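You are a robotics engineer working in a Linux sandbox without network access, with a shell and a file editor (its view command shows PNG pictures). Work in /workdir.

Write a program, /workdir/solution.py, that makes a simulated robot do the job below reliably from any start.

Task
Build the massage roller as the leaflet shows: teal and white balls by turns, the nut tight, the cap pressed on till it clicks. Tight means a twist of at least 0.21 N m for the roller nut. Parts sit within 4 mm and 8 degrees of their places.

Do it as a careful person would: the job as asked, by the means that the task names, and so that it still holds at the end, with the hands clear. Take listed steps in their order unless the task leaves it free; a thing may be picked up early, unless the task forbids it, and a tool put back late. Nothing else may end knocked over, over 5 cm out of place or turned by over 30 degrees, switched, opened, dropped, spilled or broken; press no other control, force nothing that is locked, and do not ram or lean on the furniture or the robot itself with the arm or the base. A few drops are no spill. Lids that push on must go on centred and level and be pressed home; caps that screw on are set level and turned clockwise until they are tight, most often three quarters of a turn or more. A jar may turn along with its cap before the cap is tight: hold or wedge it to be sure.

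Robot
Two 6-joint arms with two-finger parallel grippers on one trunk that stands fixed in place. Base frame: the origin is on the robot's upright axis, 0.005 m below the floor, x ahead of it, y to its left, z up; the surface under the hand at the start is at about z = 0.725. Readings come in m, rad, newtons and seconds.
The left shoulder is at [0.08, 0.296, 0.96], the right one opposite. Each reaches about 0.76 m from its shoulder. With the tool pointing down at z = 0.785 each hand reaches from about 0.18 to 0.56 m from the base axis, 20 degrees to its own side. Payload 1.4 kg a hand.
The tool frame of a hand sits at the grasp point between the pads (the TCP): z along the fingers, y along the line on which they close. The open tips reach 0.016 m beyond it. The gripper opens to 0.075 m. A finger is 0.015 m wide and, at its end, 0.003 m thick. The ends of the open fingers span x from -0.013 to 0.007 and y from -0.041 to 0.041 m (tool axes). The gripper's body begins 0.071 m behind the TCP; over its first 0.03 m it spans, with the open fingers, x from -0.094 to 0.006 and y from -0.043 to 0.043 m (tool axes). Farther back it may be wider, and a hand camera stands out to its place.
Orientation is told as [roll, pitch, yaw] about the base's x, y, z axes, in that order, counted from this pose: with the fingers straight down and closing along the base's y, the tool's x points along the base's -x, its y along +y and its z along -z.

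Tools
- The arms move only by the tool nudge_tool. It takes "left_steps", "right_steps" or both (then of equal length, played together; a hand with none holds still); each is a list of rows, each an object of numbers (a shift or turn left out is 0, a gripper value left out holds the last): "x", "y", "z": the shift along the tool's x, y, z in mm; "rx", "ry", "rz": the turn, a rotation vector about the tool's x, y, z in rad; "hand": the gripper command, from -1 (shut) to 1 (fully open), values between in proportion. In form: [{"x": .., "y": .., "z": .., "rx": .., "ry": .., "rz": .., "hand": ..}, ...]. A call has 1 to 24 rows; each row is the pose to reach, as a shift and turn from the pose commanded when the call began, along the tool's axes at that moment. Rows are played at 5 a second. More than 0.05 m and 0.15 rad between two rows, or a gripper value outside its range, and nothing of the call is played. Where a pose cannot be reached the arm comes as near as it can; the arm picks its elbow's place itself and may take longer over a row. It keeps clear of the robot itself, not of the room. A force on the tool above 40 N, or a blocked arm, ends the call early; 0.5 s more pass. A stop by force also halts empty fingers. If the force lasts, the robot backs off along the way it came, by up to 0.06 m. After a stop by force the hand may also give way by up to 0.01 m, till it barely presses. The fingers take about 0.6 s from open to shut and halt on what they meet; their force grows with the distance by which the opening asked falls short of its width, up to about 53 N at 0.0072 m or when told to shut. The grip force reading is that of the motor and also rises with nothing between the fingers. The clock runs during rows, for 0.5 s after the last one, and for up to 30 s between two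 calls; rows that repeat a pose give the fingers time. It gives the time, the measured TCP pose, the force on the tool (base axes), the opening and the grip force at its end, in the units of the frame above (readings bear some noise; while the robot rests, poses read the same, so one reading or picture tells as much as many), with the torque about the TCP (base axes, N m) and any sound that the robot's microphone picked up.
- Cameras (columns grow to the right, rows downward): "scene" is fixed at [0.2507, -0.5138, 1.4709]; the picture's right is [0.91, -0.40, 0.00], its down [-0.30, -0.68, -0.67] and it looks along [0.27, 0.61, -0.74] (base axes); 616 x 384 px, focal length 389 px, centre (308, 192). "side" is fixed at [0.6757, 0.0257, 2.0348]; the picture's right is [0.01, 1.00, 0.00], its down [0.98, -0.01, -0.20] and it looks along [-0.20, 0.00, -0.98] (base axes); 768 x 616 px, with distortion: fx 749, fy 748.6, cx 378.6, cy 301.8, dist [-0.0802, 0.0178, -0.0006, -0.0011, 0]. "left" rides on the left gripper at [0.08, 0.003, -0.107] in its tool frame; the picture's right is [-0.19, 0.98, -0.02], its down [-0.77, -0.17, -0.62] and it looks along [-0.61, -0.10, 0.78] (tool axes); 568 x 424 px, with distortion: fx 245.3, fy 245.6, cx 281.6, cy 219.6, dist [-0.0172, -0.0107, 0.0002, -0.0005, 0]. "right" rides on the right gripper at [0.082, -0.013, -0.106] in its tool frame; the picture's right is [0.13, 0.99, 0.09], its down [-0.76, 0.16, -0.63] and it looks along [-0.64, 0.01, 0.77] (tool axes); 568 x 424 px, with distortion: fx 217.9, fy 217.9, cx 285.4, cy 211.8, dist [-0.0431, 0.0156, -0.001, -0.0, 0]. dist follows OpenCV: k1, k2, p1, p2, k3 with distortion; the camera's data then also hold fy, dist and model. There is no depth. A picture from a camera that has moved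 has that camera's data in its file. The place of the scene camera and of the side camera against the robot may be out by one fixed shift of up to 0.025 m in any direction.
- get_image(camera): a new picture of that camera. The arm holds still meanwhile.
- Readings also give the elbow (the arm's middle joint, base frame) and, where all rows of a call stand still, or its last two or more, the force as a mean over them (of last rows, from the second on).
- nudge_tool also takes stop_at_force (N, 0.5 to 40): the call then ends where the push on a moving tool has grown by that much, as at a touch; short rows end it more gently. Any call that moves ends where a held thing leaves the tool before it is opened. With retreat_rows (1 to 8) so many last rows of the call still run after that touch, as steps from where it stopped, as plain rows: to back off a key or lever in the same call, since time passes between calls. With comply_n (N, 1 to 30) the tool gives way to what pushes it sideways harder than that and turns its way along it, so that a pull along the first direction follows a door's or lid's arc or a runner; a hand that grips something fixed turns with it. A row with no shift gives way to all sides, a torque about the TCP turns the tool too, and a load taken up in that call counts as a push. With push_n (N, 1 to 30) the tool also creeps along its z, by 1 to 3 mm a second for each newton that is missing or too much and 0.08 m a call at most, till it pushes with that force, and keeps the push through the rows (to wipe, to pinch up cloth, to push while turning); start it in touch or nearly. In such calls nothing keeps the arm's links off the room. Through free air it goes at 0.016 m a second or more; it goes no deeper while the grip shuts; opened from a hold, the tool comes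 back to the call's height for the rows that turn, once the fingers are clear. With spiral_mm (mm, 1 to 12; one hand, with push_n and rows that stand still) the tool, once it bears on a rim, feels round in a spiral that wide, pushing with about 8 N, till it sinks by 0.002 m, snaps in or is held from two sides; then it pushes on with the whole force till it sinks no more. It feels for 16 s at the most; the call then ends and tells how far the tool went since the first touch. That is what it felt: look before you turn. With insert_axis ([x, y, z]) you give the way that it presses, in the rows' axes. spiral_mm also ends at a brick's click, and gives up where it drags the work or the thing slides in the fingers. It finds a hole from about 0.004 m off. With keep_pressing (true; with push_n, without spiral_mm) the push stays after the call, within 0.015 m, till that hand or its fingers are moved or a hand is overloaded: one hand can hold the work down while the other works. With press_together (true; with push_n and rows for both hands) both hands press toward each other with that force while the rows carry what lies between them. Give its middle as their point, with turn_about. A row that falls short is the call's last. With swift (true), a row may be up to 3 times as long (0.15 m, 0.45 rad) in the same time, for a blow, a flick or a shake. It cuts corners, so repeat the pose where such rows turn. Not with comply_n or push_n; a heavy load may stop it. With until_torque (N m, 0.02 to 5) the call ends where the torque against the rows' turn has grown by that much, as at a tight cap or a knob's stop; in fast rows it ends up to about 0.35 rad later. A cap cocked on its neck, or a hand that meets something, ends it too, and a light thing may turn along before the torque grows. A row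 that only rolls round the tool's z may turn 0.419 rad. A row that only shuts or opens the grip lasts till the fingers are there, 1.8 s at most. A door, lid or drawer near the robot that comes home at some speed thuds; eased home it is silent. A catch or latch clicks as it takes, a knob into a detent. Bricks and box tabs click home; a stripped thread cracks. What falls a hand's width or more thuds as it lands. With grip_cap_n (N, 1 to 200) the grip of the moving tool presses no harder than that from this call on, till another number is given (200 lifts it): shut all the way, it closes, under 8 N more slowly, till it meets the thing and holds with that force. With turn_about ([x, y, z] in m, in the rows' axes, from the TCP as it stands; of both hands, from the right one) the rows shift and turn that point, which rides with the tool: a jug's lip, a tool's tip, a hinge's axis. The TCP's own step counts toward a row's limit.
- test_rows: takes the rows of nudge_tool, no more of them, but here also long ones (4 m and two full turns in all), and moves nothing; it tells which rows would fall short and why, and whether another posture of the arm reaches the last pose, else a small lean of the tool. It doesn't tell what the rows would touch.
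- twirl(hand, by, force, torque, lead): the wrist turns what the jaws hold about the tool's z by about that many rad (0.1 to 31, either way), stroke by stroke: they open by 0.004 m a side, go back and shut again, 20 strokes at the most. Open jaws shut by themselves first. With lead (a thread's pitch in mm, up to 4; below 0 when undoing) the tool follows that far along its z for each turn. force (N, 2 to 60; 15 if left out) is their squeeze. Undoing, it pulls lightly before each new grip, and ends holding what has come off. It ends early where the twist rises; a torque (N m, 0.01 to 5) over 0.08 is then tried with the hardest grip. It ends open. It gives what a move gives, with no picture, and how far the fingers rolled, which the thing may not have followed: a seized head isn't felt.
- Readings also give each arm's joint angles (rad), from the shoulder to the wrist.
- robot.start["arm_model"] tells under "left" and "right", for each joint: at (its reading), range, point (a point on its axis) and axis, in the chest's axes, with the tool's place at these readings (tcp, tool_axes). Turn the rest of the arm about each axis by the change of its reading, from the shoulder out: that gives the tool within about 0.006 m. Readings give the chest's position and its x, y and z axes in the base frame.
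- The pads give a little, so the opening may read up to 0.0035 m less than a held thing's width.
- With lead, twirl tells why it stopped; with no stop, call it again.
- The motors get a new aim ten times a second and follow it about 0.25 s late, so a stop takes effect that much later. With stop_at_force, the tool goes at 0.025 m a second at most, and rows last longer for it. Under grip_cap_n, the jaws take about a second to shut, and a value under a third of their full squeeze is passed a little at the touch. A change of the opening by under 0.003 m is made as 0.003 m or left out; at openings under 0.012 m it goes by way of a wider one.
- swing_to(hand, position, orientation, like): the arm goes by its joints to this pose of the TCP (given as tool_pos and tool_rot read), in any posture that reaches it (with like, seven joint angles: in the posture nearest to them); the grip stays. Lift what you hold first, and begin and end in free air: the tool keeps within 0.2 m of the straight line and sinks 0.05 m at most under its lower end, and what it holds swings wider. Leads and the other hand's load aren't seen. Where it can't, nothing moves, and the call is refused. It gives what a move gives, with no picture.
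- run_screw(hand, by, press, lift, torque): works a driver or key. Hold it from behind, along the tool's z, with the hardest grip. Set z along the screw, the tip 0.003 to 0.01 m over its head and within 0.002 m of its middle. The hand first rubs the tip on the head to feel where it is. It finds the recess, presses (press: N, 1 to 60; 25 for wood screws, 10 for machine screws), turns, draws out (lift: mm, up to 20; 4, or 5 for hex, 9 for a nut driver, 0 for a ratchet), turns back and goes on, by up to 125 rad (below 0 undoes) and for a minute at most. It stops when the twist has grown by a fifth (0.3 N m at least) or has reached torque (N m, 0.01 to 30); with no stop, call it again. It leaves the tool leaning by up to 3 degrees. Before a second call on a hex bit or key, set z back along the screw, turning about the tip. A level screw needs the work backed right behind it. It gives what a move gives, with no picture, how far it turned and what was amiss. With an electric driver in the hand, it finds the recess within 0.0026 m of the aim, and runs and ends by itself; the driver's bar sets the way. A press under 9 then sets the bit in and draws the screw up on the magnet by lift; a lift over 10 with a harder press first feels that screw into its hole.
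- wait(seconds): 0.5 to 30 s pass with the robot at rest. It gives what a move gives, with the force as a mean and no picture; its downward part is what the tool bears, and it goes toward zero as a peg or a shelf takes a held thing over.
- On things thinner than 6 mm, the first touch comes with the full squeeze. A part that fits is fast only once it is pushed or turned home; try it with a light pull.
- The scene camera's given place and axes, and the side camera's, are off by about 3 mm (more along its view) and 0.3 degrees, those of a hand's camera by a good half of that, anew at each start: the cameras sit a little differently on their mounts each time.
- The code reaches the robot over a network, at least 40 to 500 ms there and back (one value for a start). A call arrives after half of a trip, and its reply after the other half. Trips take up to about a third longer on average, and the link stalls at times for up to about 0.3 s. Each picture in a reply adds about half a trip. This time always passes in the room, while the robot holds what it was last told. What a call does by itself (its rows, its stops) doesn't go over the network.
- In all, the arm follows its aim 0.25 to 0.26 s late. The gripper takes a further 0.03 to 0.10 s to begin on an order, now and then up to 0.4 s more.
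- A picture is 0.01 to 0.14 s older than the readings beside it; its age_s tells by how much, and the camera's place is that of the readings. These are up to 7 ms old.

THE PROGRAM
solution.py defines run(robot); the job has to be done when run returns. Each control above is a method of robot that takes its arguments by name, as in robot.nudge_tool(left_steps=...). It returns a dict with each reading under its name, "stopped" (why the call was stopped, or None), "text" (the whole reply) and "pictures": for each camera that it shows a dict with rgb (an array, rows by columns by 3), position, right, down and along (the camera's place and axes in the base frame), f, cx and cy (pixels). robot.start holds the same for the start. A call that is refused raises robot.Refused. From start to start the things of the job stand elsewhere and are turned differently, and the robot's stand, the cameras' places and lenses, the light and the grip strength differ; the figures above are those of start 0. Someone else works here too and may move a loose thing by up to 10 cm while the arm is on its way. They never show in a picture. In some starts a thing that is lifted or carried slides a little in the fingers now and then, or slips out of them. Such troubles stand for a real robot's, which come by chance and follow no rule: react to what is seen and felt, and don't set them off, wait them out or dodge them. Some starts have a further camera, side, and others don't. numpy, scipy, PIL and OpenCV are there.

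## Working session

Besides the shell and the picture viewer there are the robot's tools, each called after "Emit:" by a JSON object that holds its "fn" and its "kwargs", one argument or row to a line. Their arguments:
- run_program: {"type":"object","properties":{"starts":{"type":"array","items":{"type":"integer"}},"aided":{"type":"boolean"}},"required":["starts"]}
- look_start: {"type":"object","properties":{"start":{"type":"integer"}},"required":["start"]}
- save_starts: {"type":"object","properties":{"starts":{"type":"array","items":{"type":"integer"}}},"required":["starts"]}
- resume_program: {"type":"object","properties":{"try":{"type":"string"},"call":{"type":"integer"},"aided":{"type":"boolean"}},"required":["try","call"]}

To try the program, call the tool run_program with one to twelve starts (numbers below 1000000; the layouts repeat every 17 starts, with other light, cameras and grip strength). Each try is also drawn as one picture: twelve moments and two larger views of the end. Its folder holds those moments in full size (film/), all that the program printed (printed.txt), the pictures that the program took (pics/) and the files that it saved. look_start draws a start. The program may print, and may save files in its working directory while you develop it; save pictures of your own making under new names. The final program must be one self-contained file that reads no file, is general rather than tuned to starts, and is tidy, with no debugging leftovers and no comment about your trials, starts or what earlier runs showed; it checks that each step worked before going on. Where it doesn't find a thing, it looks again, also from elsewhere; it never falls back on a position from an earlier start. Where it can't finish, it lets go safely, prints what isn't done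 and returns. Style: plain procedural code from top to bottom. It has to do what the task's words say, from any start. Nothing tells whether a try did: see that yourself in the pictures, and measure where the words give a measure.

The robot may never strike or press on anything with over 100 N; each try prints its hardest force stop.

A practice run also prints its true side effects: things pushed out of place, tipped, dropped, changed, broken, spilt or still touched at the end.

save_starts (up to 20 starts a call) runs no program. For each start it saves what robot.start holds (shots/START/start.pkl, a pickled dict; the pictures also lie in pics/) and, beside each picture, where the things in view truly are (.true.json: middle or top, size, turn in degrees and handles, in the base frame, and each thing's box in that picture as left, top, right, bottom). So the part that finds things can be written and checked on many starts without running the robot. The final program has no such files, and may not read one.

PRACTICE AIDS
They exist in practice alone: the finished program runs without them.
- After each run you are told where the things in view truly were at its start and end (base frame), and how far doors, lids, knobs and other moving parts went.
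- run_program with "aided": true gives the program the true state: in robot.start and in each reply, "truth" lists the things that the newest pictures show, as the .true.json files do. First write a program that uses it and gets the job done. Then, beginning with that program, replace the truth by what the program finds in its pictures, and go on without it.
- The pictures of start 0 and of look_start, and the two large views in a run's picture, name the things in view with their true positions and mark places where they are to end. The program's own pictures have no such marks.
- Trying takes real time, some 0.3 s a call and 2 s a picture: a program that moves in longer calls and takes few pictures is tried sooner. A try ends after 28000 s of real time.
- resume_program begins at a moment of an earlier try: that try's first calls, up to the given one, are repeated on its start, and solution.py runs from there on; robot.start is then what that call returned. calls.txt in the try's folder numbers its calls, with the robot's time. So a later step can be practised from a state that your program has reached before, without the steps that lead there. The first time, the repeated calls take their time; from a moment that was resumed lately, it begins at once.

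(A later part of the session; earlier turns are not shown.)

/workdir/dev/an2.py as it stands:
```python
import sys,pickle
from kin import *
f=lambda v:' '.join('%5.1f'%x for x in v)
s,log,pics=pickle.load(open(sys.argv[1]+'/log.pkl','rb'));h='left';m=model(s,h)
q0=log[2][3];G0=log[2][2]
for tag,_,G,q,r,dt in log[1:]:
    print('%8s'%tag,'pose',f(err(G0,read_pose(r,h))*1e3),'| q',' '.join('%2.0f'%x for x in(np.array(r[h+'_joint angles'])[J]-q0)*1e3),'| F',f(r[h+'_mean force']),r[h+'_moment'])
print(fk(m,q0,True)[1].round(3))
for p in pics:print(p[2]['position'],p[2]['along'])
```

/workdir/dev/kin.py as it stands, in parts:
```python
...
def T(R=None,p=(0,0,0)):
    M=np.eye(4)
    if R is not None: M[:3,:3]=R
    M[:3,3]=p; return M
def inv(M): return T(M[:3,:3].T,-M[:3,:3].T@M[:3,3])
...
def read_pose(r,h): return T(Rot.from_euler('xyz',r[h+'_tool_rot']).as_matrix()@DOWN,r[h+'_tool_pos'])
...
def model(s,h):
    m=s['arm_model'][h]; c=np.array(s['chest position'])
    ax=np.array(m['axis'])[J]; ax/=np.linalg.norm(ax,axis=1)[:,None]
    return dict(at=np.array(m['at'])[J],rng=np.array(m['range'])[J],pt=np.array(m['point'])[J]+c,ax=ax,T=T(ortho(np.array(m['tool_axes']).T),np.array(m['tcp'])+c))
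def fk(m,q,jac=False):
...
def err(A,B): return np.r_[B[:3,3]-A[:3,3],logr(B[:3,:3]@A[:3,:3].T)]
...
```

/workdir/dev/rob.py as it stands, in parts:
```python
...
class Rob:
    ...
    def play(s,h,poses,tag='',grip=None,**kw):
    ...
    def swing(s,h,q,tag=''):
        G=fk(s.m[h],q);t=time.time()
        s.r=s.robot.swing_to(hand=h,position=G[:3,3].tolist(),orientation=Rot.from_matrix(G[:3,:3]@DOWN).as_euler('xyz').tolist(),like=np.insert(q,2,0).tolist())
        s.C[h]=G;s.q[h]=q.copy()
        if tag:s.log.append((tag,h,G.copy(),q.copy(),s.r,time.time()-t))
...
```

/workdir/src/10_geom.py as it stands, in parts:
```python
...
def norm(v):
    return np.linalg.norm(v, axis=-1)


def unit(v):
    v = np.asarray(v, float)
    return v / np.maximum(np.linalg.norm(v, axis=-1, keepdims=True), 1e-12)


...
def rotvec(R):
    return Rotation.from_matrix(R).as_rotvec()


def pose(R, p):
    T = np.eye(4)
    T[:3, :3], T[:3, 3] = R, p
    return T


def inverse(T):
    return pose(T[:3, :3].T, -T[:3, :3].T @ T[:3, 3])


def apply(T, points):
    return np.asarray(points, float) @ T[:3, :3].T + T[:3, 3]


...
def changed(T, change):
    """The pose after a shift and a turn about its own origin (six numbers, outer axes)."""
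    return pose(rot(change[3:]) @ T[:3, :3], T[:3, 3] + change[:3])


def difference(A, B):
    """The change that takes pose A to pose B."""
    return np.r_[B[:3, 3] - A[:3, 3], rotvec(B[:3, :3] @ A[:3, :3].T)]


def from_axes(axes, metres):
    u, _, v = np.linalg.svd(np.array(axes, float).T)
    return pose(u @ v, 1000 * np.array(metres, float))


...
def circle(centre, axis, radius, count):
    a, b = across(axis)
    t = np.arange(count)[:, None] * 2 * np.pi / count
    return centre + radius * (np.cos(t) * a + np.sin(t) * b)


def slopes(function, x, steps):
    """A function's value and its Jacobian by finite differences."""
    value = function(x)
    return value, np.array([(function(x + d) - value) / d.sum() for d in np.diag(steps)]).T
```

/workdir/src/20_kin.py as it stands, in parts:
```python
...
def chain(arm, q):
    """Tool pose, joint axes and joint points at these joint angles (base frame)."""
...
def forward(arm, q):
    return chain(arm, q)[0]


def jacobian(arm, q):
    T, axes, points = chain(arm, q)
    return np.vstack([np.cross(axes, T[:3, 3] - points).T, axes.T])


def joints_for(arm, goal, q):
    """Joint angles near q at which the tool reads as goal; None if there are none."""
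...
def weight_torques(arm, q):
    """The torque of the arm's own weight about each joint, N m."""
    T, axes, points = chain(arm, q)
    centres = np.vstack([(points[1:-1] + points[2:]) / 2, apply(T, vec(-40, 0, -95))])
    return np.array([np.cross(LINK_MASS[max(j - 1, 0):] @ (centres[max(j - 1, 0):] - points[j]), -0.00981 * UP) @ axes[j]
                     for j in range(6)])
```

```bash
cd /workdir; d=$(ls -d runs/* | tail -1); python3 dev/an2.py $d; sed -n 3,10p $d/calls.txt
```

```text
         pose   0.0   0.0   0.0  -0.0   0.0  -0.0 | q  0 -2  4 -3  0  2 | F -10.4  -4.0  -2.6 [0.01, -0.09, -0.05]
 sj3 0.0 pose   0.3  -1.1   0.3  -0.0   0.0  -2.0 | q  2 -2  4 -1 -1 -0 | F   0.2  -0.0   0.3 [-0.01, 0.04, -0.01]
 sj3 2.0 pose   0.3  -1.1   0.3  -0.0   0.0  -2.0 | q  2 -2  4 -1 -1 -0 | F   0.3  -0.3   0.1 [0.0, 0.05, -0.01]
 sj3 4.0 pose   0.3  -1.2   0.4   0.6  -1.9  -2.0 | q  2 -2  4 -1 -1 -0 | F   3.2   1.2   1.1 [-0.03, 0.04, -0.02]
 sj3 6.0 pose   0.3  -1.0   0.4   0.6  -1.9  -2.0 | q  2 -2  4 -1 -1 -0 | F   5.7   2.3   1.9 [0.03, 0.07, -0.01]
 sj3 0.0 pose   0.2  -0.8   0.4  -0.0   0.0  -2.0 | q  2 -2  4 -1 -1 -0 | F  -0.3  -0.2  -0.3 [0.01, 0.02, -0.02]
sj3 -6.0 pose   0.2  -1.1   0.1  -0.0   0.0  -2.0 | q  2 -2  4 -3 -1 -0 | F  -7.9  -2.9  -2.5 [0.03, -0.04, -0.02]
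 sj3 0.0 pose   0.3  -1.3   0.3  -0.0   0.0  -2.0 | q  2 -2  4 -3 -1 -0 | F  -2.5  -0.9  -0.7 [-0.03, -0.03, 0.0]
 sj4 0.0 pose   0.3  -1.3   0.3  -0.0   0.0  -2.0 | q  2 -2  4 -3 -1 -0 | F  -2.3  -1.1  -0.8 [-0.02, -0.03, -0.04]
 sj4 1.5 pose   0.2  -1.0   0.4  -0.0   0.0  -2.0 | q  2 -2  4 -1 -1 -0 | F   0.0   0.1  -0.1 [-0.01, -0.03, -0.03]
 sj4 3.0 pose   0.2  -1.0   0.4  -0.0   0.0  -2.0 | q  2 -2  4 -1 -1 -0 | F   0.1  -0.2  -0.1 [0.01, 0.01, 0.01]
 sj4 4.5 pose   0.2  -1.0   0.4  -0.0   0.0  -2.0 | q  2 -2  4 -1 -1 -0 | F   0.0   0.1  -0.2 [0.0, 0.01, 0.01]
 sj4 0.0 pose   0.2  -1.0   0.4  -0.0   0.0  -2.0 | q  2 -2  4 -1 -1 -0 | F  -0.1   0.0  -0.2 [0.01, 0.0, -0.01]
sj4 -4.5 pose   0.2  -1.7   0.3  -0.0   0.0  -4.0 | q  2 -2  4 -1 -1 -0 | F  -0.4  -0.0  -0.3 [-0.02, -0.01, -0.02]
 sj4 0.0 pose   0.1  -1.3   0.4  -0.0   0.0  -2.0 | q  2 -2  4 -1 -1 -0 | F   0.1   0.0   0.0 [-0.01, -0.01, 0.0]
 sj1 0.0 pose   0.1  -1.3   0.4  -0.0   0.0  -2.0 | q  2 -2  4 -1 -1 -0 | F  -0.1  -0.0  -0.2 [0.02, 0.01, -0.01]
 sj1 4.0 pose   0.2  -0.9   0.3   0.6  -1.9  -2.0 | q  2 -2  4 -3 -1 -0 | F   2.0   0.9   1.0 [-0.03, 0.05, -0.05]
 sj1 8.0 pose   0.1  -1.0   0.0  -1.7  -0.5  -3.0 | q  2 -2  4 -3 -1 -0 | F  -5.5  -2.2  -1.2 [0.01, -0.04, 0.03]
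sj1 12.0 pose   0.2  -1.0  -0.1  -1.7  -0.5  -3.0 | q  2 -2  4 -3 -1 -0 | F  -2.4  -1.1   0.3 [0.01, -0.03, 0.01]
 sj1 0.0 pose   0.1  -0.7   0.3  -1.7  -0.5  -3.0 | q  0 -2  4 -1 -1 -0 | F   0.4  -0.3   0.2 [-0.02, 0.0, 0.02]
sj1 -12.0 pose   0.3  -1.0   0.8  -1.1  -2.4  -3.0 | q  2 -4  2 -1 -1 -0 | F   3.5   1.3   0.0 [0.01, 0.02, 0.03]
 sj1 0.0 pose   0.2  -0.7   0.4  -1.1  -2.4  -3.0 | q  0 -2  4 -1 -1 -0 | F   1.6   0.3   0.7 [0.01, 0.03, 0.06]
 nj3 0.0 pose   0.2  -0.7   0.4  -1.1  -2.4  -3.0 | q  0 -2  4 -1 -1 -0 | F   1.5   0.3   0.6 [-0.02, -0.01, 0.02]
 nj3 2.0 pose   0.2  -0.7   0.3  -1.1  -2.4  -3.0 | q  0 -2  4 -1 -1 -0 | F   1.5   0.3   0.7 [0.01, 0.01, 0.0]
 nj3 4.0 pose   0.2  -0.9   0.4  -1.1  -2.4  -3.0 | q  0 -2  4 -1 -1 -0 | F   4.4   1.4   1.2 [-0.02, 0.01, -0.01]
 nj3 6.0 pose   0.1  -1.0   0.3  -0.0   0.0  -2.0 | q  2 -2  4 -1 -1 -0 | F  -0.1  -0.3  -0.0 [-0.04, -0.05, 0.03]
 nj3 0.0 pose   0.2  -1.1   0.2  -0.8  -0.2  -2.5 | q  2 -2  4 -1 -1 -0 | F  -2.2  -0.8  -0.6 [-0.01, 0.01, 0.01]
nj3 -6.0 pose   0.2  -1.1   0.1  -0.8  -0.2  -2.5 | q  2 -2  4 -3 -1 -0 | F  -7.5  -2.9  -2.2 [-0.02, -0.08, -0.03]
 nj3 0.0 pose   0.2  -1.2   0.2  -0.8  -0.2  -2.5 | q  2 -2  4 -1 -1 -0 | F  -2.2  -1.0  -0.6 [-0.03, 0.01, -0.02]
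 1j3 0.0 pose   0.2  -1.2   0.2  -0.8  -0.2  -2.5 | q  2 -2  4 -1 -1 -0 | F  -2.0  -0.8  -0.9 [-0.01, -0.02, 0.02]
 1j3 2.0 pose   0.3  -1.2   0.3  -0.8  -0.2  -2.5 | q  2 -2  4 -1 -1 -0 | F   3.5   1.4   1.4 [-0.03, 0.02, 0.0]
 1j3 4.0 pose   0.3  -1.2   0.3  -0.8  -0.2  -2.5 | q  2 -2  4 -1 -1 -0 | F   3.9   0.9   1.3 [0.01, 0.07, 0.04]
 1j3 6.0 pose   0.2  -0.9   0.4  -1.1  -2.4  -3.0 | q  0 -2  4 -1 -1 -0 | F   6.0   1.9   1.9 [-0.03, 0.06, 0.03]
 1j3 0.0 pose   0.2  -1.0   0.4  -0.8  -0.2  -2.5 | q  2 -2  4 -1 -1 -0 | F   2.5   0.9   0.6 [-0.01, 0.0, 0.01]
1j3 -6.0 pose   0.1  -0.8   0.2  -0.8  -0.2  -2.5 | q  0 -2  4 -3 -1 -0 | F  -4.9  -2.1  -1.5 [-0.02, -0.01, 0.0]
 1j3 0.0 pose   0.1  -0.7   0.3  -0.8  -0.2  -2.5 | q  0 -2  4 -1 -1 -0 | F   1.3   0.2   0.6 [0.01, 0.01, 0.0]
 fj3 0.0 pose   0.1  -0.7   0.3  -0.8  -0.2  -2.5 | q  0 -2  4 -1 -1 -0 | F   1.3   0.3   0.6 [0.01, 0.02, 0.05]
 fj3 2.0 pose   0.2  -0.9   0.3  -0.8  -0.2  -2.5 | q  2 -2  4 -1 -1 -0 | F   3.6   1.2   1.1 [0.01, 0.04, 0.02]
 fj3 4.0 pose   0.2  -0.9   0.3  -0.8  -0.2  -2.5 | q  2 -2  4 -1 -1 -0 | F   3.4   1.2   1.5 [0.01, -0.03, 0.01]
 fj3 6.0 pose   0.2  -0.9   0.3  -0.8  -0.2  -2.5 | q  2 -2  4 -1 -1 -0 | F   3.5   1.2   0.9 [0.0, 0.03, 0.05]
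 fj3 0.0 pose   0.1  -0.7   0.3  -0.8  -0.2  -2.5 | q  0 -2  4 -1 -1 -0 | F   0.1  -0.2   0.1 [-0.01, 0.0, 0.01]
fj3 -6.0 pose   0.1  -0.7   0.2  -0.8  -0.2  -2.5 | q  0 -2  4 -1 -1 -0 | F  -4.9  -2.2  -1.5 [-0.01, -0.03, 0.02]
 fj3 0.0 pose   0.1  -0.6   0.3  -0.8  -0.2  -2.5 | q  0 -2  4 -1 -1 -0 | F   1.4   0.3   0.7 [0.0, 0.05, 0.02]
[[ 0.176 -0.051 -0.234 -0.217 -0.055  0.012]
 [-0.5   -0.018 -0.084 -0.078  0.157 -0.042]
 [ 0.    -0.51  -0.331 -0.079 -0.003  0.   ]
 [ 0.    -0.338 -0.338 -0.338  0.821 -0.472]
 [ 0.     0.941  0.941  0.941  0.294 -0.135]
 [-1.     0.    -0.    -0.     0.49   0.871]]
3 6.6 s swing_to
4 8.3 s wait
5 9.2 s swing_to
6 11.0 s wait
7 11.9 s swing_to
8 13.6 s wait
9 14.6 s swing_to
10 16.3 s wait
```

```bash
cd /workdir; cat > dev/an3.py <<'E'
import sys,pickle,itertools
from kin import *
np.set_printoptions(precision=2,suppress=True,linewidth=200)
D=[]
for run in('006','007'):
    s,log,pics=pickle.load(open(f'runs/{run}_start0/log.pkl','rb'));h='left';m=model(s,h);log=log[2:]
    q0=log[0][3];Jc=fk(m,q0,True)[1]
    U=np.array([l[3]-q0 for l in log]);F=np.array([l[4][h+'_mean force'] for l in log])
    W=np.r_[[1/1e-4]*3,[1/8e-4]*3,[1/8e-4]*6];A=np.vstack([Jc,np.eye(6)])*W[:,None]
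    Q=np.array([np.linalg.lstsq(A,np.r_[err(log[0][2],read_pose(l[4],h)),np.array(l[4][h+'_joint angles'])[J]-q0]*W,rcond=None)[0] for l in log])
    D.append((Jc,U,F,Q-Q[0]))
res=[]
for lam,w,tp,tr in itertools.product([.003,.01,.02,.03,.05,.07,.1,.15],[.1,.2,.3,.5,1],[3e-4,4e-4,5e-4,6e-4,8e-4,1e-3],[.002,.003,.004,.005,.01,.02]):
    tot=[]
    for Jc,U,F,Q in D:
        S=np.repeat([1,w],3);Jw=Jc*S[:,None];G=Jw.T@np.linalg.inv(Jw@Jw.T+lam**2*np.eye(6));q=np.zeros(6);C=[]
        for u in U:
            for it in range(30):
                e=Jc@(u-q)
                if np.linalg.norm(e[:3])<tp and np.linalg.norm(e[3:])<tr:break
                q=q+G@(e*S)
            C.append(q)
        X=np.c_[(Q-np.array(C))[:,1:3]*1e3,np.ones(len(U))];y=F@[.9,.33,.28]
        c=np.linalg.lstsq(X,y,rcond=None)[0];tot.append(((y-X@c).std(),c))
    res.append((tot[0][0]+tot[1][0],lam,w,tp,tr,tot))
res.sort(key=lambda r:r[0])
for r in res[:6]:print(r)
print([ (F@[.9,.33,.28]).std() for _,_,F,_ in D]);print(np.linalg.inv(Jc.T))
E
OMP_NUM_THREADS=1 python3 dev/an3.py
```

```text
(np.float64(4.354440236728621), 0.15, 0.5, 0.0003, 0.004, [(np.float64(2.6085999752894264), array([ 0.44, -0.62, -2.05])), (np.float64(1.7458402614391941), array([ 0.76, -2.51,  0.95]))])
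(np.float64(4.354441386117966), 0.15, 0.5, 0.0003, 0.003, [(np.float64(2.608601124678772), array([ 0.44, -0.62, -2.05])), (np.float64(1.7458402614391941), array([ 0.76, -2.51,  0.95]))])
(np.float64(4.354479702110288), 0.15, 0.5, 0.0003, 0.002, [(np.float64(2.608639440671094), array([ 0.44, -0.62, -2.05])), (np.float64(1.7458402614391941), array([ 0.76, -2.51,  0.95]))])
(np.float64(4.35746027343619), 0.15, 0.5, 0.0003, 0.005, [(np.float64(2.6116200119969957), array([ 0.44, -0.62, -2.05])), (np.float64(1.7458402614391941), array([ 0.76, -2.51,  0.95]))])
(np.float64(4.35746027343619), 0.15, 0.5, 0.0003, 0.01, [(np.float64(2.6116200119969957), array([ 0.44, -0.62, -2.05])), (np.float64(1.7458402614391941), array([ 0.76, -2.51,  0.95]))])
(np.float64(4.35746027343619), 0.15, 0.5, 0.0003, 0.02, [(np.float64(2.6116200119969957), array([ 0.44, -0.62, -2.05])), (np.float64(1.7458402614391941), array([ 0.76, -2.51,  0.95]))])
[np.float64(3.3015841451531376), np.float64(3.5113910719976116)]
[[ 0.69  4.56 -7.8   3.22  0.34  0.6 ]
 [-1.93  1.65 -2.84  1.24 -0.95 -1.69]
 [-0.   -0.34 -3.4   3.74  0.   -0.  ]
 [ 0.32 -0.37  0.72 -0.69  0.98 -0.18]
 [ 0.12  1.03 -2.06  1.98  0.35 -0.06]
 [ 0.09 -0.02  0.04 -0.05  0.53  0.95]]
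```

```bash
cd /workdir; cat > build.sh <<'E'
#!/bin/bash
cd /workdir; cat src/*.py > dev/sol.py
E
chmod +x build.sh
cat > src/00_head.py <<'E'
"""Builds the massage roller: four rods, three layers of balls, top disc, washer, nut and cap.

Lengths are in mm and angles in rad. Places are told in the frame of the kit's board: the origin
lies on the board's top under the centre post, x points away from the robot, y to its left, z up.
The hands' cameras are located against the board in every picture; that also calibrates the arms,
whose own readings are some degrees out.
"""
import itertools

import cv2
import numpy as np
from scipy.spatial import ConvexHull
from scipy.spatial.transform import Rotation

# ---------------------------------------------------------------- the kit's dimensions

BOARD = (-165.0, 145.0, 250.0)      # near edge, far edge, half width
MAT = (-235.0, 155.0, 310.0)
MAT_Z, TABLE_Z = -6.8, -8.0
PEGS = np.array([(x, y, 5.8) for y in (-225, -165, -105, 105, 165, 225) for x in (-110, -48, 14.7)
                 if y < 0 or x < 0])
SOCKETS = np.array([(100.0, y, 23.2) for y in (90, 135, 180, 225)])
FOOT_HALF, FOOT_TOP = 54.2, 10.1    # the square foot of the roller's base
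DRUM_RADIUS, DRUM_TOP = 40.0, 24.0  # the round part with the rods' holes
E
cat > src/30_pictures.py <<'E'


# ---------------------------------------------------------------- pictures

LUMA = np.float32([0.3, 0.5, 0.2])


def make_view(picture):
    rgb = np.asarray(picture["rgb"], np.float32)
    return {"rgb": rgb, "grey": rgb @ LUMA, "free": np.ones(rgb.shape[:2], np.uint8),
            "f": vec(picture["f"], picture.get("fy", picture["f"])),
            "c": vec(picture["cx"], picture["cy"]) - 0.5,
            "dist": np.array(picture.get("dist", np.zeros(5)), float),
            "read": from_axes([picture[k] for k in ("right", "down", "along")], picture["position"])}


def project(view, points, T=None):
    T = view["T"] if T is None else T
    p = (np.asarray(points, float) - T[:3, 3]) @ T[:3, :3]
    depth = np.maximum(p[..., 2], np.hypot(p[..., 0], p[..., 1]) / 2.6 + 1e-6)
    x, y = p[..., 0] / depth, p[..., 1] / depth
    k1, k2, p1, p2 = view["dist"][:4]
    r = np.minimum(x * x + y * y, 3.2)
    k = 1 + r * (k1 + r * k2)
    return np.stack([x * k + 2 * p1 * x * y + p2 * (r + 2 * x * x),
                     y * k + p1 * (r + 2 * y * y) + 2 * p2 * x * y], -1) * view["f"] + view["c"]


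def rays(view, pixels):
    ideal = ((np.asarray(pixels, float) - view["c"]) / view["f"]).reshape(-1, 1, 2)
    xy = cv2.undistortPoints(ideal, np.eye(3), view["dist"])[:, 0]
    return unit(np.c_[xy, np.ones(len(xy))] @ view["T"][:3, :3].T)


def on_level(view, pixels, z):
    """Where the rays of these pixels reach the height z."""
    eye, d = view["T"][:3, 3], rays(view, pixels)
    return eye + d * ((z - eye[2]) / np.minimum(d[:, 2], -1e-3))[:, None]


def sample(image, pixels):
    flat = np.asarray(pixels, np.float32).reshape(-1, 2)
    grid = np.resize(flat, (len(flat) // 512 + 1, 512, 2))
    values = cv2.remap(image, grid, None, cv2.INTER_LINEAR, borderMode=cv2.BORDER_REPLICATE)
    return values.reshape(-1, *image.shape[2:])[:len(flat)].reshape(pixels.shape[:-1] + image.shape[2:])


def in_sight(view, pixels, margin=4):
    """Which pixels lie in the picture and are not covered by a hand."""
    size = np.array(view["grey"].shape[::-1])
    return ((pixels > margin) & (pixels < size - 1 - margin)).all(-1) & (sample(view["free"], pixels) > 0)


def profiles(view, pixels, normals, offsets):
    """The colours across an edge, averaged over three pixels along it."""
    line = pixels[:, None] + offsets[None, :, None] * normals[:, None]
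    along = (normals[:, ::-1] * [1, -1])[:, None]
    return sum(sample(view["rgb"], line + k * along) for k in (-1, 0, 1)) / 3


def rise(signal):
    """The smoothed slope of profiles; entry i belongs to sample i + 2."""
    return signal[:, 4:] + signal[:, 3:-1] - signal[:, 1:-3] - signal[:, :-4]


def summit(curves, index):
    """The fraction of a step by which each curve's peak lies off index, and whether it is a peak."""
    rows = np.arange(len(curves))
    a, b, c = curves[rows, index - 1], curves[rows, index], curves[rows, index + 1]
    return 0.5 * (a - c) / np.minimum(a - 2 * b + c, -1e-6), (b >= a) & (b >= c)


# ---------------------------------------------------------------- locating a camera against the board

def bright_spots(view):
    """Small bright spots on an even, dark ground (column, row, area): the board's pegs among them."""
    grey = cv2.GaussianBlur(view["grey"], (0, 0), 0.7)
    ground = cv2.medianBlur(np.uint8(grey), 41).astype(np.float32)
    lift = grey - ground
    peaks = (grey >= cv2.dilate(grey, np.ones((7, 7)))) & (lift > np.maximum(20, 0.25 * ground)) & (ground < 185)
    spots = []
    for y, x in zip(*np.nonzero(peaks & (view["free"] > 0))):
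        y0, x0 = max(y - 24, 0), max(x - 24, 0)
        patch = (grey[y0:y + 25, x0:x + 25] - ground[y, x]) / lift[y, x]
        labels = cv2.connectedComponents(np.uint8(patch > 0.3))[1]
        blob = labels == labels[y - y0, x - x0]
        if blob[[0, -1]].any() or blob[:, [0, -1]].any() or patch[blob].max() > 1.0001:
            continue
        ring = cv2.dilate(np.uint8(blob), np.ones((7, 7))) > cv2.dilate(np.uint8(blob), np.ones((3, 3)))
        if patch[ring].std() < 0.16:
            m = cv2.moments(np.clip(patch - 0.5, 0, 0.3) * blob)
            spots.append((x0 + m["m10"] / m["m00"], y0 + m["m01"] / m["m00"], (patch[blob] > 0.5).sum()))
    return np.array(spots).reshape(-1, 3)


def match_pegs(view, spots, reach):
    """The pegs that show as spots of the right size, and those spots."""
    pixels = project(view, PEGS)
    a, b = project(view, PEGS + (4, 0, 0)) - pixels, project(view, PEGS + (0, 4, 0)) - pixels
    area = np.pi * np.abs(a[:, 0] * b[:, 1] - a[:, 1] * b[:, 0])[:, None]
    spots = np.vstack([spots, (-999, -999, 0)])
    gaps = norm(pixels[:, None] - spots[:, :2]) + 999 * ((spots[:, 2] < 0.5 * area) | (spots[:, 2] > 2 * area + 14))
    found = gaps.min(1) < reach
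    return PEGS[found], spots[gaps.argmin(1)[found], :2]


def board_lines(eye):
    """Points on the outlines seen from eye, their directions, and their sort: board, mat or metal."""
    lines = []
    for sort, (near, far, half) in enumerate((BOARD, MAT, (-FOOT_HALF, FOOT_HALF, FOOT_HALF))):
        corners = np.array([(far, -half, 0), (far, half, 0), (near, half, 0), (near, -half, 0)])
        for k, (a, b) in enumerate(zip(corners, np.roll(corners, -1, 0))):
            facing = np.cross(b - a, UP) @ (eye - a) > 0
            if (sort == 1 and k == 0) or (sort == 2 and facing):
                continue
            z = (MAT_Z if facing else 0.0, MAT_Z, FOOT_TOP)[sort]
            points = np.linspace(a, b, int(norm(b - a) / (5, 8, 4)[sort]))[1:-1] + z * UP
            lines.append(np.c_[points, np.tile(unit(b - a), (len(points), 1)), np.full(len(points), sort)])
    for socket in SOCKETS:
        out = circle(0, UP, 1, 16)
        out = out[out @ (socket - eye) > 0]
        lines.append(np.c_[socket + 7.9 * out, np.cross(UP, out), np.full(len(out), 2)])
    lines = np.vstack(lines)
    for z in (FOOT_TOP, DRUM_TOP):
        over = lines[:, :3] + (eye - lines[:, :3]) * ((z - lines[:, 2]) / (eye[2] - lines[:, 2]))[:, None]
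        lines = lines[norm(over[:, :2]) > DRUM_RADIUS + 4]
    return lines[:, :3], lines[:, 3:6], lines[:, 6].astype(int)


def board_colour(view):
    pixels = project(view, np.mgrid[-150:140:12, -240:241:12, 0:1].reshape(3, -1).T)
    pixels = pixels[in_sight(view, pixels)]
    return np.median(sample(view["rgb"], pixels), 0) + 1 if len(pixels) > 9 else np.full(3, 100.0)


def match_lines(view, reach):
    """Outline points with an edge within reach pixels: point, edge pixel, normal and its spread."""
    points, directions, sort = board_lines(view["T"][:3, 3])
    pixels = project(view, points)
    normals = unit(project(view, points + 0.1 * directions) - pixels)[:, ::-1] * [-1, 1]
    offsets = np.arange(-reach - 3, reach + 3.01, 0.5)
    colours = profiles(view, pixels, normals, offsets)
    signal = np.einsum("nsc,nc->ns", colours, np.array([LUMA, (2, -1.3, -0.7), -LUMA])[sort])
    slope, rows = rise(signal), np.arange(len(points))
    index = slope[:, 4:-4].argmax(1) + 4
    fraction, is_peak = summit(slope, index)
    step = signal[rows, index + 8] - signal[rows, index - 4]
    darker = np.minimum(colours[rows, index + 8] @ LUMA, colours[rows, index - 4] @ LUMA) / (board_colour(view) @ LUMA)
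    good = in_sight(view, pixels) & is_peak & (step > 18) & (slope[rows, index] > 0.6 * step)
    good &= np.where(sort == 1, darker > 1.1, (darker > 0.6) & (darker < 1.5))
    found = pixels + (offsets[index + 2] + 0.5 * fraction)[:, None] * normals
    return points[good], found[good], normals[good], vec(0.4, 0.9, 0.7)[sort[good]]


def track_board(view, spots, guess, reaches):
    """Fits the camera's pose to the board from a guess; returns how much of the board agrees."""
    view["T"], prior = guess, np.diag(np.repeat([1 / 20, 1 / 0.08], 3) ** 2)
    for reach in reaches:
        points, found, normals, spread = match_lines(view, reach)
        pegs, seen = match_pegs(view, spots, 1.5 * reach)
        worth = np.r_[np.ones(len(points)), np.full(2 * len(pegs), 6)]
        points, found = np.vstack([points, pegs, pegs]), np.vstack([found, seen, seen])
        normals = np.vstack([normals, np.repeat(np.eye(2), len(pegs), 0)])
        spread = np.r_[spread, np.full(2 * len(pegs), 0.2)]
        for _ in range(3):
            T = view["T"]
            miss, J = slopes(lambda x: ((project(view, points, changed(T, x)) - found) * normals).sum(1),
                             np.zeros(6), np.repeat([0.01, 1e-4], 3))
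            weight = 1 / (spread * (1 + (miss / (0.25 * reach)) ** 2)) ** 2
            view["certainty"] = J.T @ (J * weight[:, None]) + prior
            view["T"] = changed(T, -np.linalg.solve(view["certainty"], J.T @ (weight * miss) + prior @ difference(guess, T)))
    return worth[np.abs(miss) < 0.7].sum()


def search_board(view, level):
    """Finds the board knowing only its rough height, by laying the pegs' pattern over the spots."""
    spots = bright_spots(view)
    if len(spots) < 4:
        return 0
    read = view["T"] = view["read"]
    marks = on_level(view, spots[:, :2], level) - read[:3, 3]
    marks = marks[norm(marks) < 750]
    guesses = []
    for yaw, scale in itertools.product(np.arange(-0.36, 0.37, 0.06), np.arange(0.82, 1.19, 0.06)):
        turned = scale * marks @ rot(yaw * UP).T
        eyes = (PEGS[:, None] - turned).reshape(-1, 3)
        gaps = norm(eyes[:, None, None] + turned[None, None] - PEGS[None, :, None]).min(2, initial=99)
        for eye, fit in zip(eyes, np.exp(-(gaps / 9) ** 2).sum(1)):
            guesses.append((fit, pose(rot(yaw * UP) @ read[:3, :3], eye)))
    best, tried = (0, read), []
    for _, guess in sorted(guesses, key=lambda g: -g[0])[:400]:
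        if len(tried) < 16 and all(norm(guess[:3, 3] - eye) > 25 for eye in tried):
            tried.append(guess[:3, 3])
            best = max(best, (track_board(view, spots, guess, (8, 8, 8, 5, 3, 2)), view["T"]), key=lambda b: b[0])
    return track_board(view, spots, best[1], (5, 3, 2))
E
cat > src/40_arms.py <<'E'


# ---------------------------------------------------------------- where the hands truly are

HANDS = ("left", "right")
# How far each of an arm's errors may go: its base and its camera (shift, turn), then for each
# joint the offset, the sag per N m and the play.
ERROR_SPREAD = np.r_[np.repeat([15, 0.01, 0.1], [3, 2, 1]), np.repeat([0.7, 0.002], 3), np.repeat([0.05, 0.005, 0.002], 6)]
READING_SPREAD = np.repeat([0.1, 8e-4, 8e-4], [3, 3, 6])


def make_arm(robot, hand):
    start, model = robot.start, robot.start["arm_model"][hand]
    chest = from_axes(start["chest axes"], start["chest position"])
    picture = start["pictures"].get(hand) or robot.get_image(camera=hand)["pictures"][hand]
    arm = {"robot": robot, "hand": hand, "side": 1 if hand == "left" else -1,
           "at": np.array(model["at"])[JOINTS], "range": np.array(model["range"])[JOINTS],
           "axes": unit(np.array(model["axis"])[JOINTS] @ chest[:3, :3].T),
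           "points": apply(chest, 1000 * np.array(model["point"])[JOINTS]),
           "tool": chest @ from_axes(model["tool_axes"], model["tcp"]),
           "mount": inverse(read_pose(start, hand)) @ make_view(picture)["read"],
           "base": np.eye(4), "errors": np.zeros(30), "sightings": [], "held": None,
           "drag": np.array([[6, 22, 18, 12, 9, 7], [6, 28, 19, 12, 9, 7]]) / 1000}
    arm["aim"] = arm["at"].copy()
    take_reading(arm, start)
    return arm


def take_reading(arm, reply):
    hand = arm["hand"]
    q = np.array(reply[hand + "_joint angles"])[JOINTS]
    miss = np.r_[difference(forward(arm, q), read_pose(reply, hand)), np.zeros(6)]
    J = np.vstack([jacobian(arm, q), np.eye(6)])
    arm["q"] = q + np.linalg.lstsq(J / READING_SPREAD[:, None], miss / READING_SPREAD, rcond=None)[0]
    arm["gap"], arm["reply"] = 1000 * reply[hand + "_finger_gap"], reply


def joint_loads(arm, q, strain):
    return np.array([np.ones(6), weight_torques(arm, q), np.tanh(strain / 0.003)])


def true_chain(arm, q, loads):
    errors = arm["errors"]
    base = changed(arm["base"], errors[:6])
    T, axes, points = chain(arm, q + (errors[12:].reshape(3, 6) * loads).sum(0))
    return base @ T, axes @ base[:3, :3].T, apply(base, points)


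def tool_at(arm, q):
    """The true tool pose that goes with these joint readings."""
    return true_chain(arm, q, joint_loads(arm, q, np.zeros(6)))[0]


def tool_now(arm):
    return true_chain(arm, arm["q"], joint_loads(arm, arm["q"], arm["q"] - arm["aim"]))[0]


def camera_mount(arm):
    return changed(arm["mount"], arm["errors"][6:12])


def calibrate(arm, view):
    """Adds a located picture to the arm's sightings and fits the arm's errors to them all."""
    q = arm["q"]
    spread = 4 * np.linalg.inv(view["certainty"]) + np.diag(np.repeat([0.4, 0.0012], 3) ** 2)
    others = [s for s in arm["sightings"] if norm(s[0] - q) > 0.12]
    latest = (q, joint_loads(arm, q, q - arm["aim"]), view["T"], np.linalg.inv(spread))
    arm["sightings"] = others[:8] + others[8:][-30:] + [latest]
    for _ in range(3 if len(others) < 6 else 1):
        H, g = np.diag(ERROR_SPREAD ** -2.0), -arm["errors"] / ERROR_SPREAD ** 2
        for q, loads, seen, weight in arm["sightings"]:
            tool, axes, points = true_chain(arm, q, loads)
            camera = tool @ camera_mount(arm)
            by_base = np.eye(6)
            by_base[:3, 3:] = np.cross(np.eye(3), camera[:3, 3] - arm["base"][:3, 3]).T
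            by_joint = np.vstack([np.cross(axes, camera[:3, 3] - points).T, axes.T])
            J = np.hstack([by_base, np.kron(np.eye(2), tool[:3, :3])] + [by_joint * load for load in loads])
            H, g = H + J.T @ weight @ J, g + J.T @ weight @ difference(camera, seen)
        arm["errors"] = arm["errors"] + np.linalg.solve(H, g)


def reach(arm, goal, q=None):
    """Joint readings at which the tool truly has the goal pose; None if out of reach."""
    q = arm["q"] if q is None else q
    in_base = inverse(changed(arm["base"], arm["errors"][:6])) @ goal
    offset, sag = arm["errors"][12:18], arm["errors"][18:24]
    error = offset + sag * weight_torques(arm, q)
    true = joints_for(dict(arm, range=arm["range"] + error[:, None] + (0.04, -0.04)), in_base, q + error)
    return None if true is None else true - offset - sag * weight_torques(arm, true - error)
E
cat > dev/harness.py <<'E'
"""recording wrapper for development runs"""
import pickle,time,sys,os
import numpy as np
class Rec:
    def __init__(s,robot,n=0):
        s._r=robot;s.start=robot.start;s.Refused=robot.Refused;s.n=n;s.f=open('log.pkl','wb');pickle.dump(('start',0,{},robot.start),s.f)
    def __getattr__(s,name):
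        def call(**kw):
            s.n+=1;r=getattr(s._r,name)(**kw);pickle.dump((name,s.n,kw,r),s.f);s.f.flush();return r
        return call
def load(path):
    out=[]
    with open(path+'/log.pkl','rb') as f:
        while True:
            try: out.append(pickle.load(f))
            except Exception: return out
E
./build.sh; cat > dev/t3.py <<'E'
from sol import *
import pickle,time
for i in range(17):
    s=pickle.load(open(f'shots/{i}/start.pkl','rb'));o=[]
    for h in HANDS:
        t=time.time();v=make_view(s['pictures'][h]);sc=search_board(v,733)
        B=v['read']@inverse(v.get('T',v['read']));o.append('%d %s %.2f %.1fs'%(sc,B[:3,3].round(),rotvec(B[:3,:3])[2],time.time()-t))
    print(i,o)
E
OMP_NUM_THREADS=1 python3 dev/t3.py; df -h /workdir | tail -1
```

```text
0 ['548 [528.  43. 739.] -0.04 1.1s', '474 [510.  29. 718.] -0.02 0.8s']
1 ['206 [544. -59. 717.] -0.05 0.5s', '277 [536. -46. 718.] -0.04 0.5s']
2 ['440 [546. -15. 734.] -0.09 0.7s', '321 [529.   2. 736.] -0.05 0.6s']
3 ['493 [ 505. -136.  742.] -0.13 0.7s', '396 [ 500. -109.  715.] -0.08 0.7s']
4 ['467 [ 552. -133.  735.] -0.14 0.6s', '522 [566. -92. 733.] -0.07 0.6s']
5 ['228 [443. -88. 740.] 0.01 0.6s', '561 [450. -75. 720.] 0.01 0.9s']
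6 ['326 [456. -24. 724.] -0.03 0.6s', '509 [455.   6. 716.] 0.00 0.8s']
7 ['353 [505. -19. 746.] -0.08 0.7s', '482 [503. -26. 729.] -0.10 0.7s']
8 ['472 [452. -21. 726.] -0.08 0.8s', '363 [464. -18. 706.] -0.05 0.7s']
9 ['320 [509. 141. 719.] 0.05 0.7s', '299 [505. 128. 697.] 0.09 0.7s']
10 ['454 [435. -27. 720.] -0.15 0.8s', '552 [460.   8. 728.] -0.07 0.9s']
11 ['392 [488. -45. 738.] -0.03 0.9s', '510 [487. -27. 723.] 0.01 0.7s']
12 ['470 [534.  65. 721.] -0.04 0.8s', '324 [470.  69. 703.] 0.03 0.7s']
13 ['498 [496. -43. 722.] 0.03 0.8s', '372 [462. -35. 720.] -0.00 0.7s']
14 ['533 [485.  29. 708.] 0.02 0.8s', '181 [462.  25. 710.] 0.03 0.5s']
15 ['414 [502.  12. 721.] 0.03 0.8s', '438 [523.  32. 737.] 0.03 0.8s']
16 ['466 [461. 132. 712.] 0.10 0.8s', '511 [474. 138. 727.] 0.07 0.9s']
/dev/vda        252G  1.9G   80G   3% /
```

```bash
cd /workdir; sed -i 's/\[\[6, 22, 18, 12, 9, 7\], \[6, 28, 19, 12, 9, 7\]\]/[[6, 28, 18, 12, 9, 7], [6, 21, 19, 12, 9, 7]]/' src/40_arms.py
cat > src/50_motion.py <<'E'


# ---------------------------------------------------------------- moving

def tilted(yaw, pitch):
    """Tool axes with the fingers leaning by pitch toward the heading yaw, closing level."""
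    return rot(yaw * UP) @ rot(vec(0, -pitch, 0)) @ FINGERS_DOWN


def send(arm, aims, gap=None, **options):
    for first in range(0, len(aims), 24):
        batch, origin = aims[first:first + 24], inverse(forward(arm, arm["aim"]))
        rows = [dict(zip(("x", "y", "z", "rx", "ry", "rz"), difference(np.eye(4), origin @ forward(arm, q)).tolist()))
                for q in batch]
        if gap is not None:
            rows[0]["hand"] = float(gap) / 37.5 - 1
        take_reading(arm, arm["robot"].nudge_tool(**{arm["hand"] + "_steps": rows}, **options))
        arm["aim"] = batch[-1]
        if arm["reply"]["stopped"]:
            print(arm["reply"]["stopped"])
            return False
    return True


def follow(arm, path, rest=3, gap=None):
    aims = []
    for before, q in zip([arm["q"]] + path, path):
        way = np.clip((q - before) / 0.002, -1, 1)
        aims.append(q + way * np.where(way < 0, *arm["drag"]))
    return send(arm, aims + aims[-1:] * rest, gap)


def joint_path(arm, q0, q1):
    change = difference(forward(arm, q0), forward(arm, q1))
    count = int(max(norm(change[:3]) / 28, norm(change[3:]) / 0.08, np.abs(q1 - q0).max() / 0.12)) + 1
    return list(np.linspace(q0, q1, count + 1)[1:])


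def look(arm):
    view = make_view(arm["robot"].get_image(camera=arm["hand"])["pictures"][arm["hand"]])
    view["score"] = track_board(view, bright_spots(view), tool_now(arm) @ camera_mount(arm), (8, 5, 3, 2))
    if view["score"] > 100:
        calibrate(arm, view)
    return view
E
./build.sh
cat > solution.py <<'E'
import os;os.environ['OMP_NUM_THREADS']=os.environ['OPENBLAS_NUM_THREADS']='1'
import sys,pickle
sys.path.insert(0,'/workdir/dev')
from sol import *
def run(robot):
    A={h:make_arm(robot,h) for h in HANDS};V=[]
    def rec(a,tag):
        g=tool_now(a)@camera_mount(a);v=look(a);v['rgb']=np.uint8(v['rgb']);del v['grey'],v['free']
        v.update(tag=tag,hand=a['hand'],q=a['q'],aim=a['aim'],r=a['reply'],tools={h:tool_now(A[h]) for h in A},gaps={h:A[h]['gap'] for h in A});V.append(v)
        if tag=='cal':print(a['hand'],v['score'],(difference(g,v['T'])*[1,1,1,1e3,1e3,1e3]).round(1))
    def go(a,p,yaw,pitch,gap=None):
        s=a['side'];q=reach(a,pose(tilted(s*yaw,pitch),vec(*p)*[1,s,1]))
        if q is None:print('unreach',p);return
        follow(a,joint_path(a,a['q'],q),5,gap)
    for a in A.values():
        go(a,(370,200,970),-.4,0,0)
        v=make_view(robot.get_image(camera=a['hand'])['pictures'][a['hand']]);print(search_board(v,733))
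        B=v['read']@inverse(v['T']);a['base']=inverse(pose(rot(rotvec(B[:3,:3])*UP),B[:3,3]));calibrate(a,v)
        for p in[((-120,230,200),-.9,.1),((-60,150,210),0,.2),((-150,120,170),.6,0),((-100,250,120),-.5,.3),((-30,220,190),-1.2,.3),((-160,330,200),-.6,0)]:
            go(a,*p);rec(a,'cal')
    rng=np.random.default_rng(1)
    a=A['left'];go(a,(-70,40,130),-.5,.5,30);rec(a,'cal');q0=a['q']
    for grp,n in(([3,4],32),([0,1],12)):
        for k in range(n):
            u=np.zeros(6);sg=np.sign(q0-a['q']+rng.normal(size=6)*.01);u[grp]=(sg*(np.where(sg<0,*a['drag'])+rng.uniform(-4,10,6)*1e-3))[grp]
            aim=a['q']+u;d=vec(0,.003,0,0,0,0)
            send(a,[aim+d,aim-d,aim+d,aim,aim,aim] if k<16 and n>20 else [aim]*6);rec(a,'fine')
    b=A['right']
    for p,g in[(((-170,0,60),0,0),75),(((-170,0,60),0,0),0),(((-170,0,60),-1.5,0),40),(((-170,0,60),1.0,0),40)]:
        go(a,(-170,0,130),p[1],0,g);go(a,*p,g);rec(a,'self')
        for o in[((-120,140,90),-1.57,.3),((-230,140,60),-1.3,.4),((-60,130,90),-1.9,.3)]:
            go(b,*o,75);rec(b,'other')
    for x in A.values():del x['robot']
    pickle.dump((A,V),open('log.pkl','wb'))
E
```

```text
(no output)
```

Emit:
{"fn": "run_program", "kwargs": {
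  "starts": [2]
}}

```text
start 2: the program crashed; ended at 192 s after 128 calls; force stops 0; side effects: none; picture: runs/008_start2/film.png
truly, at the start (base frame, m): steel rod middle [0.648, 0.196, 0.781], turned -68.0 degrees; steel rod middle [0.656, 0.14, 0.781], turned 9.0 degrees; steel rod middle [0.634, 0.107, 0.781], turned 69.0 degrees; steel rod middle [0.632, 0.073, 0.781], turned -96.0 degrees; massage ball middle [0.371, -0.196, 0.741], turned 139.0 degrees; massage ball middle [0.456, -0.294, 0.733], turned 6.0 degrees; massage ball middle [0.519, 0.17, 0.741], turned -95.0 degrees; massage ball middle [0.478, -0.173, 0.741], turned -19.0 degrees; massage ball middle [0.414, 0.202, 0.741], turned -160.0 degrees; massage ball middle [0.489, -0.096, 0.741], turned 36.0 degrees; massage ball middle [0.35, -0.284, 0.733], turned -40.0 degrees; massage ball middle [0.446, 0.238, 0.741], turned 132.0 degrees; massage ball middle [0.421, -0.132, 0.741], turned -26.0 degrees; massage ball middle [0.499, 0.223, 0.741], turned -112.0 degrees; massage ball middle [0.395, 0.102, 0.741], turned -162.0 degrees; massage ball middle [0.554, 0.085, 0.741], turned 134.0 degrees
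truly, at the end (base frame, m): steel rod middle [0.648, 0.196, 0.781], turned -68.0 degrees; steel rod middle [0.656, 0.14, 0.781], turned 9.0 degrees; steel rod middle [0.634, 0.107, 0.781], turned 69.0 degrees; steel rod middle [0.632, 0.073, 0.781], turned -96.0 degrees; massage ball middle [0.371, -0.196, 0.741], turned 139.0 degrees; massage ball middle [0.456, -0.294, 0.733], turned 6.0 degrees; massage ball middle [0.519, 0.17, 0.741], turned -95.0 degrees; massage ball middle [0.478, -0.173, 0.741], turned -19.0 degrees; massage ball middle [0.414, 0.202, 0.741], turned -160.0 degrees; massage ball middle [0.489, -0.096, 0.741], turned 36.0 degrees; massage ball middle [0.35, -0.284, 0.733], turned -40.0 degrees; massage ball middle [0.446, 0.238, 0.741], turned 132.0 degrees; massage ball middle [0.421, -0.132, 0.741], turned -26.0 degrees; massage ball middle [0.499, 0.223, 0.741], turned -112.0 degrees; massage ball middle [0.395, 0.102, 0.741], turned -162.0 degrees; massage ball middle [0.554, 0.085, 0.741], turned 134.0 degrees
446.0
left 381.0 [-0.9 -0.5  0.9 -0.1  3.4 -0.8]
left 290.0 [0.5 5.  0.6 1.4 9.3 0.8]
left 294.0 [-0.1  1.8 -0.8  1.6  2.1  1.7]
left 319.0 [ 0.5 -0.3  0.1 -2.6  4.3  0.4]
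left 364.0 [-0.4  0.2  0.7  2.5 -1.1 -1. ]
left 385.0 [ 0.3  0.2 -0.8 -7.3  1.5  1.9]
459.0
right 407.0 [ 0.9  1.4  0.7 -2.3  7.9  1.6]
right 394.0 [-2.2  1.9 -0.6  2.1  7.9 -2.3]
right 329.0 [ 1.6  0.5 -0.8 -5.7  2.4 -2. ]
right 394.0 [-3.1 -0.7 -0.4  1.6  2.3  0.9]
right 391.0 [ 0.3 -2.5  0.7 -2.1  0.4 -6.1]
right 392.0 [ 0.7  0.8 -1.8  4.8 -3.4 -1.6]
left 222.0 [ 1.2  0.1  1.7 -0.4 -0.4  3.9]
Traceback (most recent call last):
  File "solution.py", line 30, in run
    go(a,(-170,0,130),p[1],0,g);go(a,*p,g);rec(a,'self')
    ~~^^^^^^^^^^^^^^^^^^^^^^^^^
  File "solution.py", line 14, in go
    follow(a,joint_path(a,a['q'],q),5,gap)
    ~~~~~~^^^^^^^^^^^^^^^^^^^^^^^^^^^^^^^^
  File "/workdir/dev/sol.py", line 473, in follow
    return send(arm, aims + aims[-1:] * rest, gap)
  File "/workdir/dev/sol.py", line 460, in send
    take_reading(arm, arm["robot"].nudge_tool(**{arm["hand"] + "_steps": rows}, **options))
                      ~~~~~~~~~~~~~~~~~~~~~~~^^^^^^^^^^^^^^^^^^^^^^^^^^^^^^^^^^^^^^^^^^^^^
Refused: row 1 steps farther than a row can; nothing moved
```

```bash
cd /workdir; python3 - <<'E'
s=open('src/50_motion.py').read()
s=s.replace('''def send(arm, aims, gap=None, **options):
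''','''def send(arm, targets, gap=None, **options):
    aims = []
    for before, q in zip([arm["aim"]] + targets, targets):
        change = difference(forward(arm, before), forward(arm, q))
        aims += list(np.linspace(before, q, int(max(norm(change[:3]) / 46, norm(change[3:]) / 0.14)) + 2)[1:])
''')
open('src/50_motion.py','w').write(s)
s=open('solution.py').read()
s=s.replace("def run(robot):\n    A={h:make_arm(robot,h) for h in HANDS};V=[]\n","def run(robot):\n    A={h:make_arm(robot,h) for h in HANDS};V=[]\n    try:body(robot,A,V)\n    finally:\n        for x in A.values():del x['robot']\n        pickle.dump((A,V),open('log.pkl','wb'))\ndef body(robot,A,V):\n")
s=s[:s.rindex("    for x in A.values():del")]
s=s.replace("        if tag=='cal':print","        if tag=='calx':print")
open('solution.py','w').write(s)
E
./build.sh
```

```text
(no output)
```

Emit:
{"fn": "run_program", "kwargs": {
  "starts": [2]
}}

```text
start 2: the program ran to its end; ended at 217 s after 156 calls; force stops 0; side effects: roller board is still touched; picture: runs/009_start2/film.png
truly, at the start (base frame, m): steel rod middle [0.648, 0.196, 0.781], turned -68.0 degrees; steel rod middle [0.656, 0.14, 0.781], turned 9.0 degrees; steel rod middle [0.634, 0.107, 0.781], turned 69.0 degrees; steel rod middle [0.632, 0.073, 0.781], turned -96.0 degrees; massage ball middle [0.371, -0.196, 0.741], turned 139.0 degrees; massage ball middle [0.456, -0.294, 0.733], turned 6.0 degrees; massage ball middle [0.519, 0.17, 0.741], turned -95.0 degrees; massage ball middle [0.478, -0.173, 0.741], turned -19.0 degrees; massage ball middle [0.414, 0.202, 0.741], turned -160.0 degrees; massage ball middle [0.489, -0.096, 0.741], turned 36.0 degrees; massage ball middle [0.35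, -0.284, 0.733], turned -40.0 degrees; massage ball middle [0.446, 0.238, 0.741], turned 132.0 degrees; massage ball middle [0.421, -0.132, 0.741], turned -26.0 degrees; massage ball middle [0.499, 0.223, 0.741], turned -112.0 degrees; massage ball middle [0.395, 0.102, 0.741], turned -162.0 degrees; massage ball middle [0.554, 0.085, 0.741], turned 134.0 degrees
truly, at the end (base frame, m): steel rod middle [0.648, 0.196, 0.781], turned -68.0 degrees; steel rod middle [0.656, 0.14, 0.781], turned 9.0 degrees; steel rod middle [0.634, 0.107, 0.781], turned 69.0 degrees; steel rod middle [0.632, 0.073, 0.781], turned -96.0 degrees; massage ball middle [0.371, -0.196, 0.741], turned 139.0 degrees; massage ball middle [0.456, -0.294, 0.733], turned 6.0 degrees; massage ball middle [0.519, 0.17, 0.741], turned -95.0 degrees; massage ball middle [0.478, -0.173, 0.741], turned -19.0 degrees; massage ball middle [0.414, 0.202, 0.741], turned -160.0 degrees; massage ball middle [0.489, -0.096, 0.741], turned 36.0 degrees; massage ball middle [0.35, -0.284, 0.733], turned -40.0 degrees; massage ball middle [0.446, 0.238, 0.741], turned 132.0 degrees; massage ball middle [0.421, -0.132, 0.741], turned -26.0 degrees; massage ball middle [0.499, 0.223, 0.741], turned -112.0 degrees; massage ball middle [0.395, 0.102, 0.741], turned -162.0 degrees; massage ball middle [0.554, 0.085, 0.741], turned 134.0 degrees
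446.0
457.0
```

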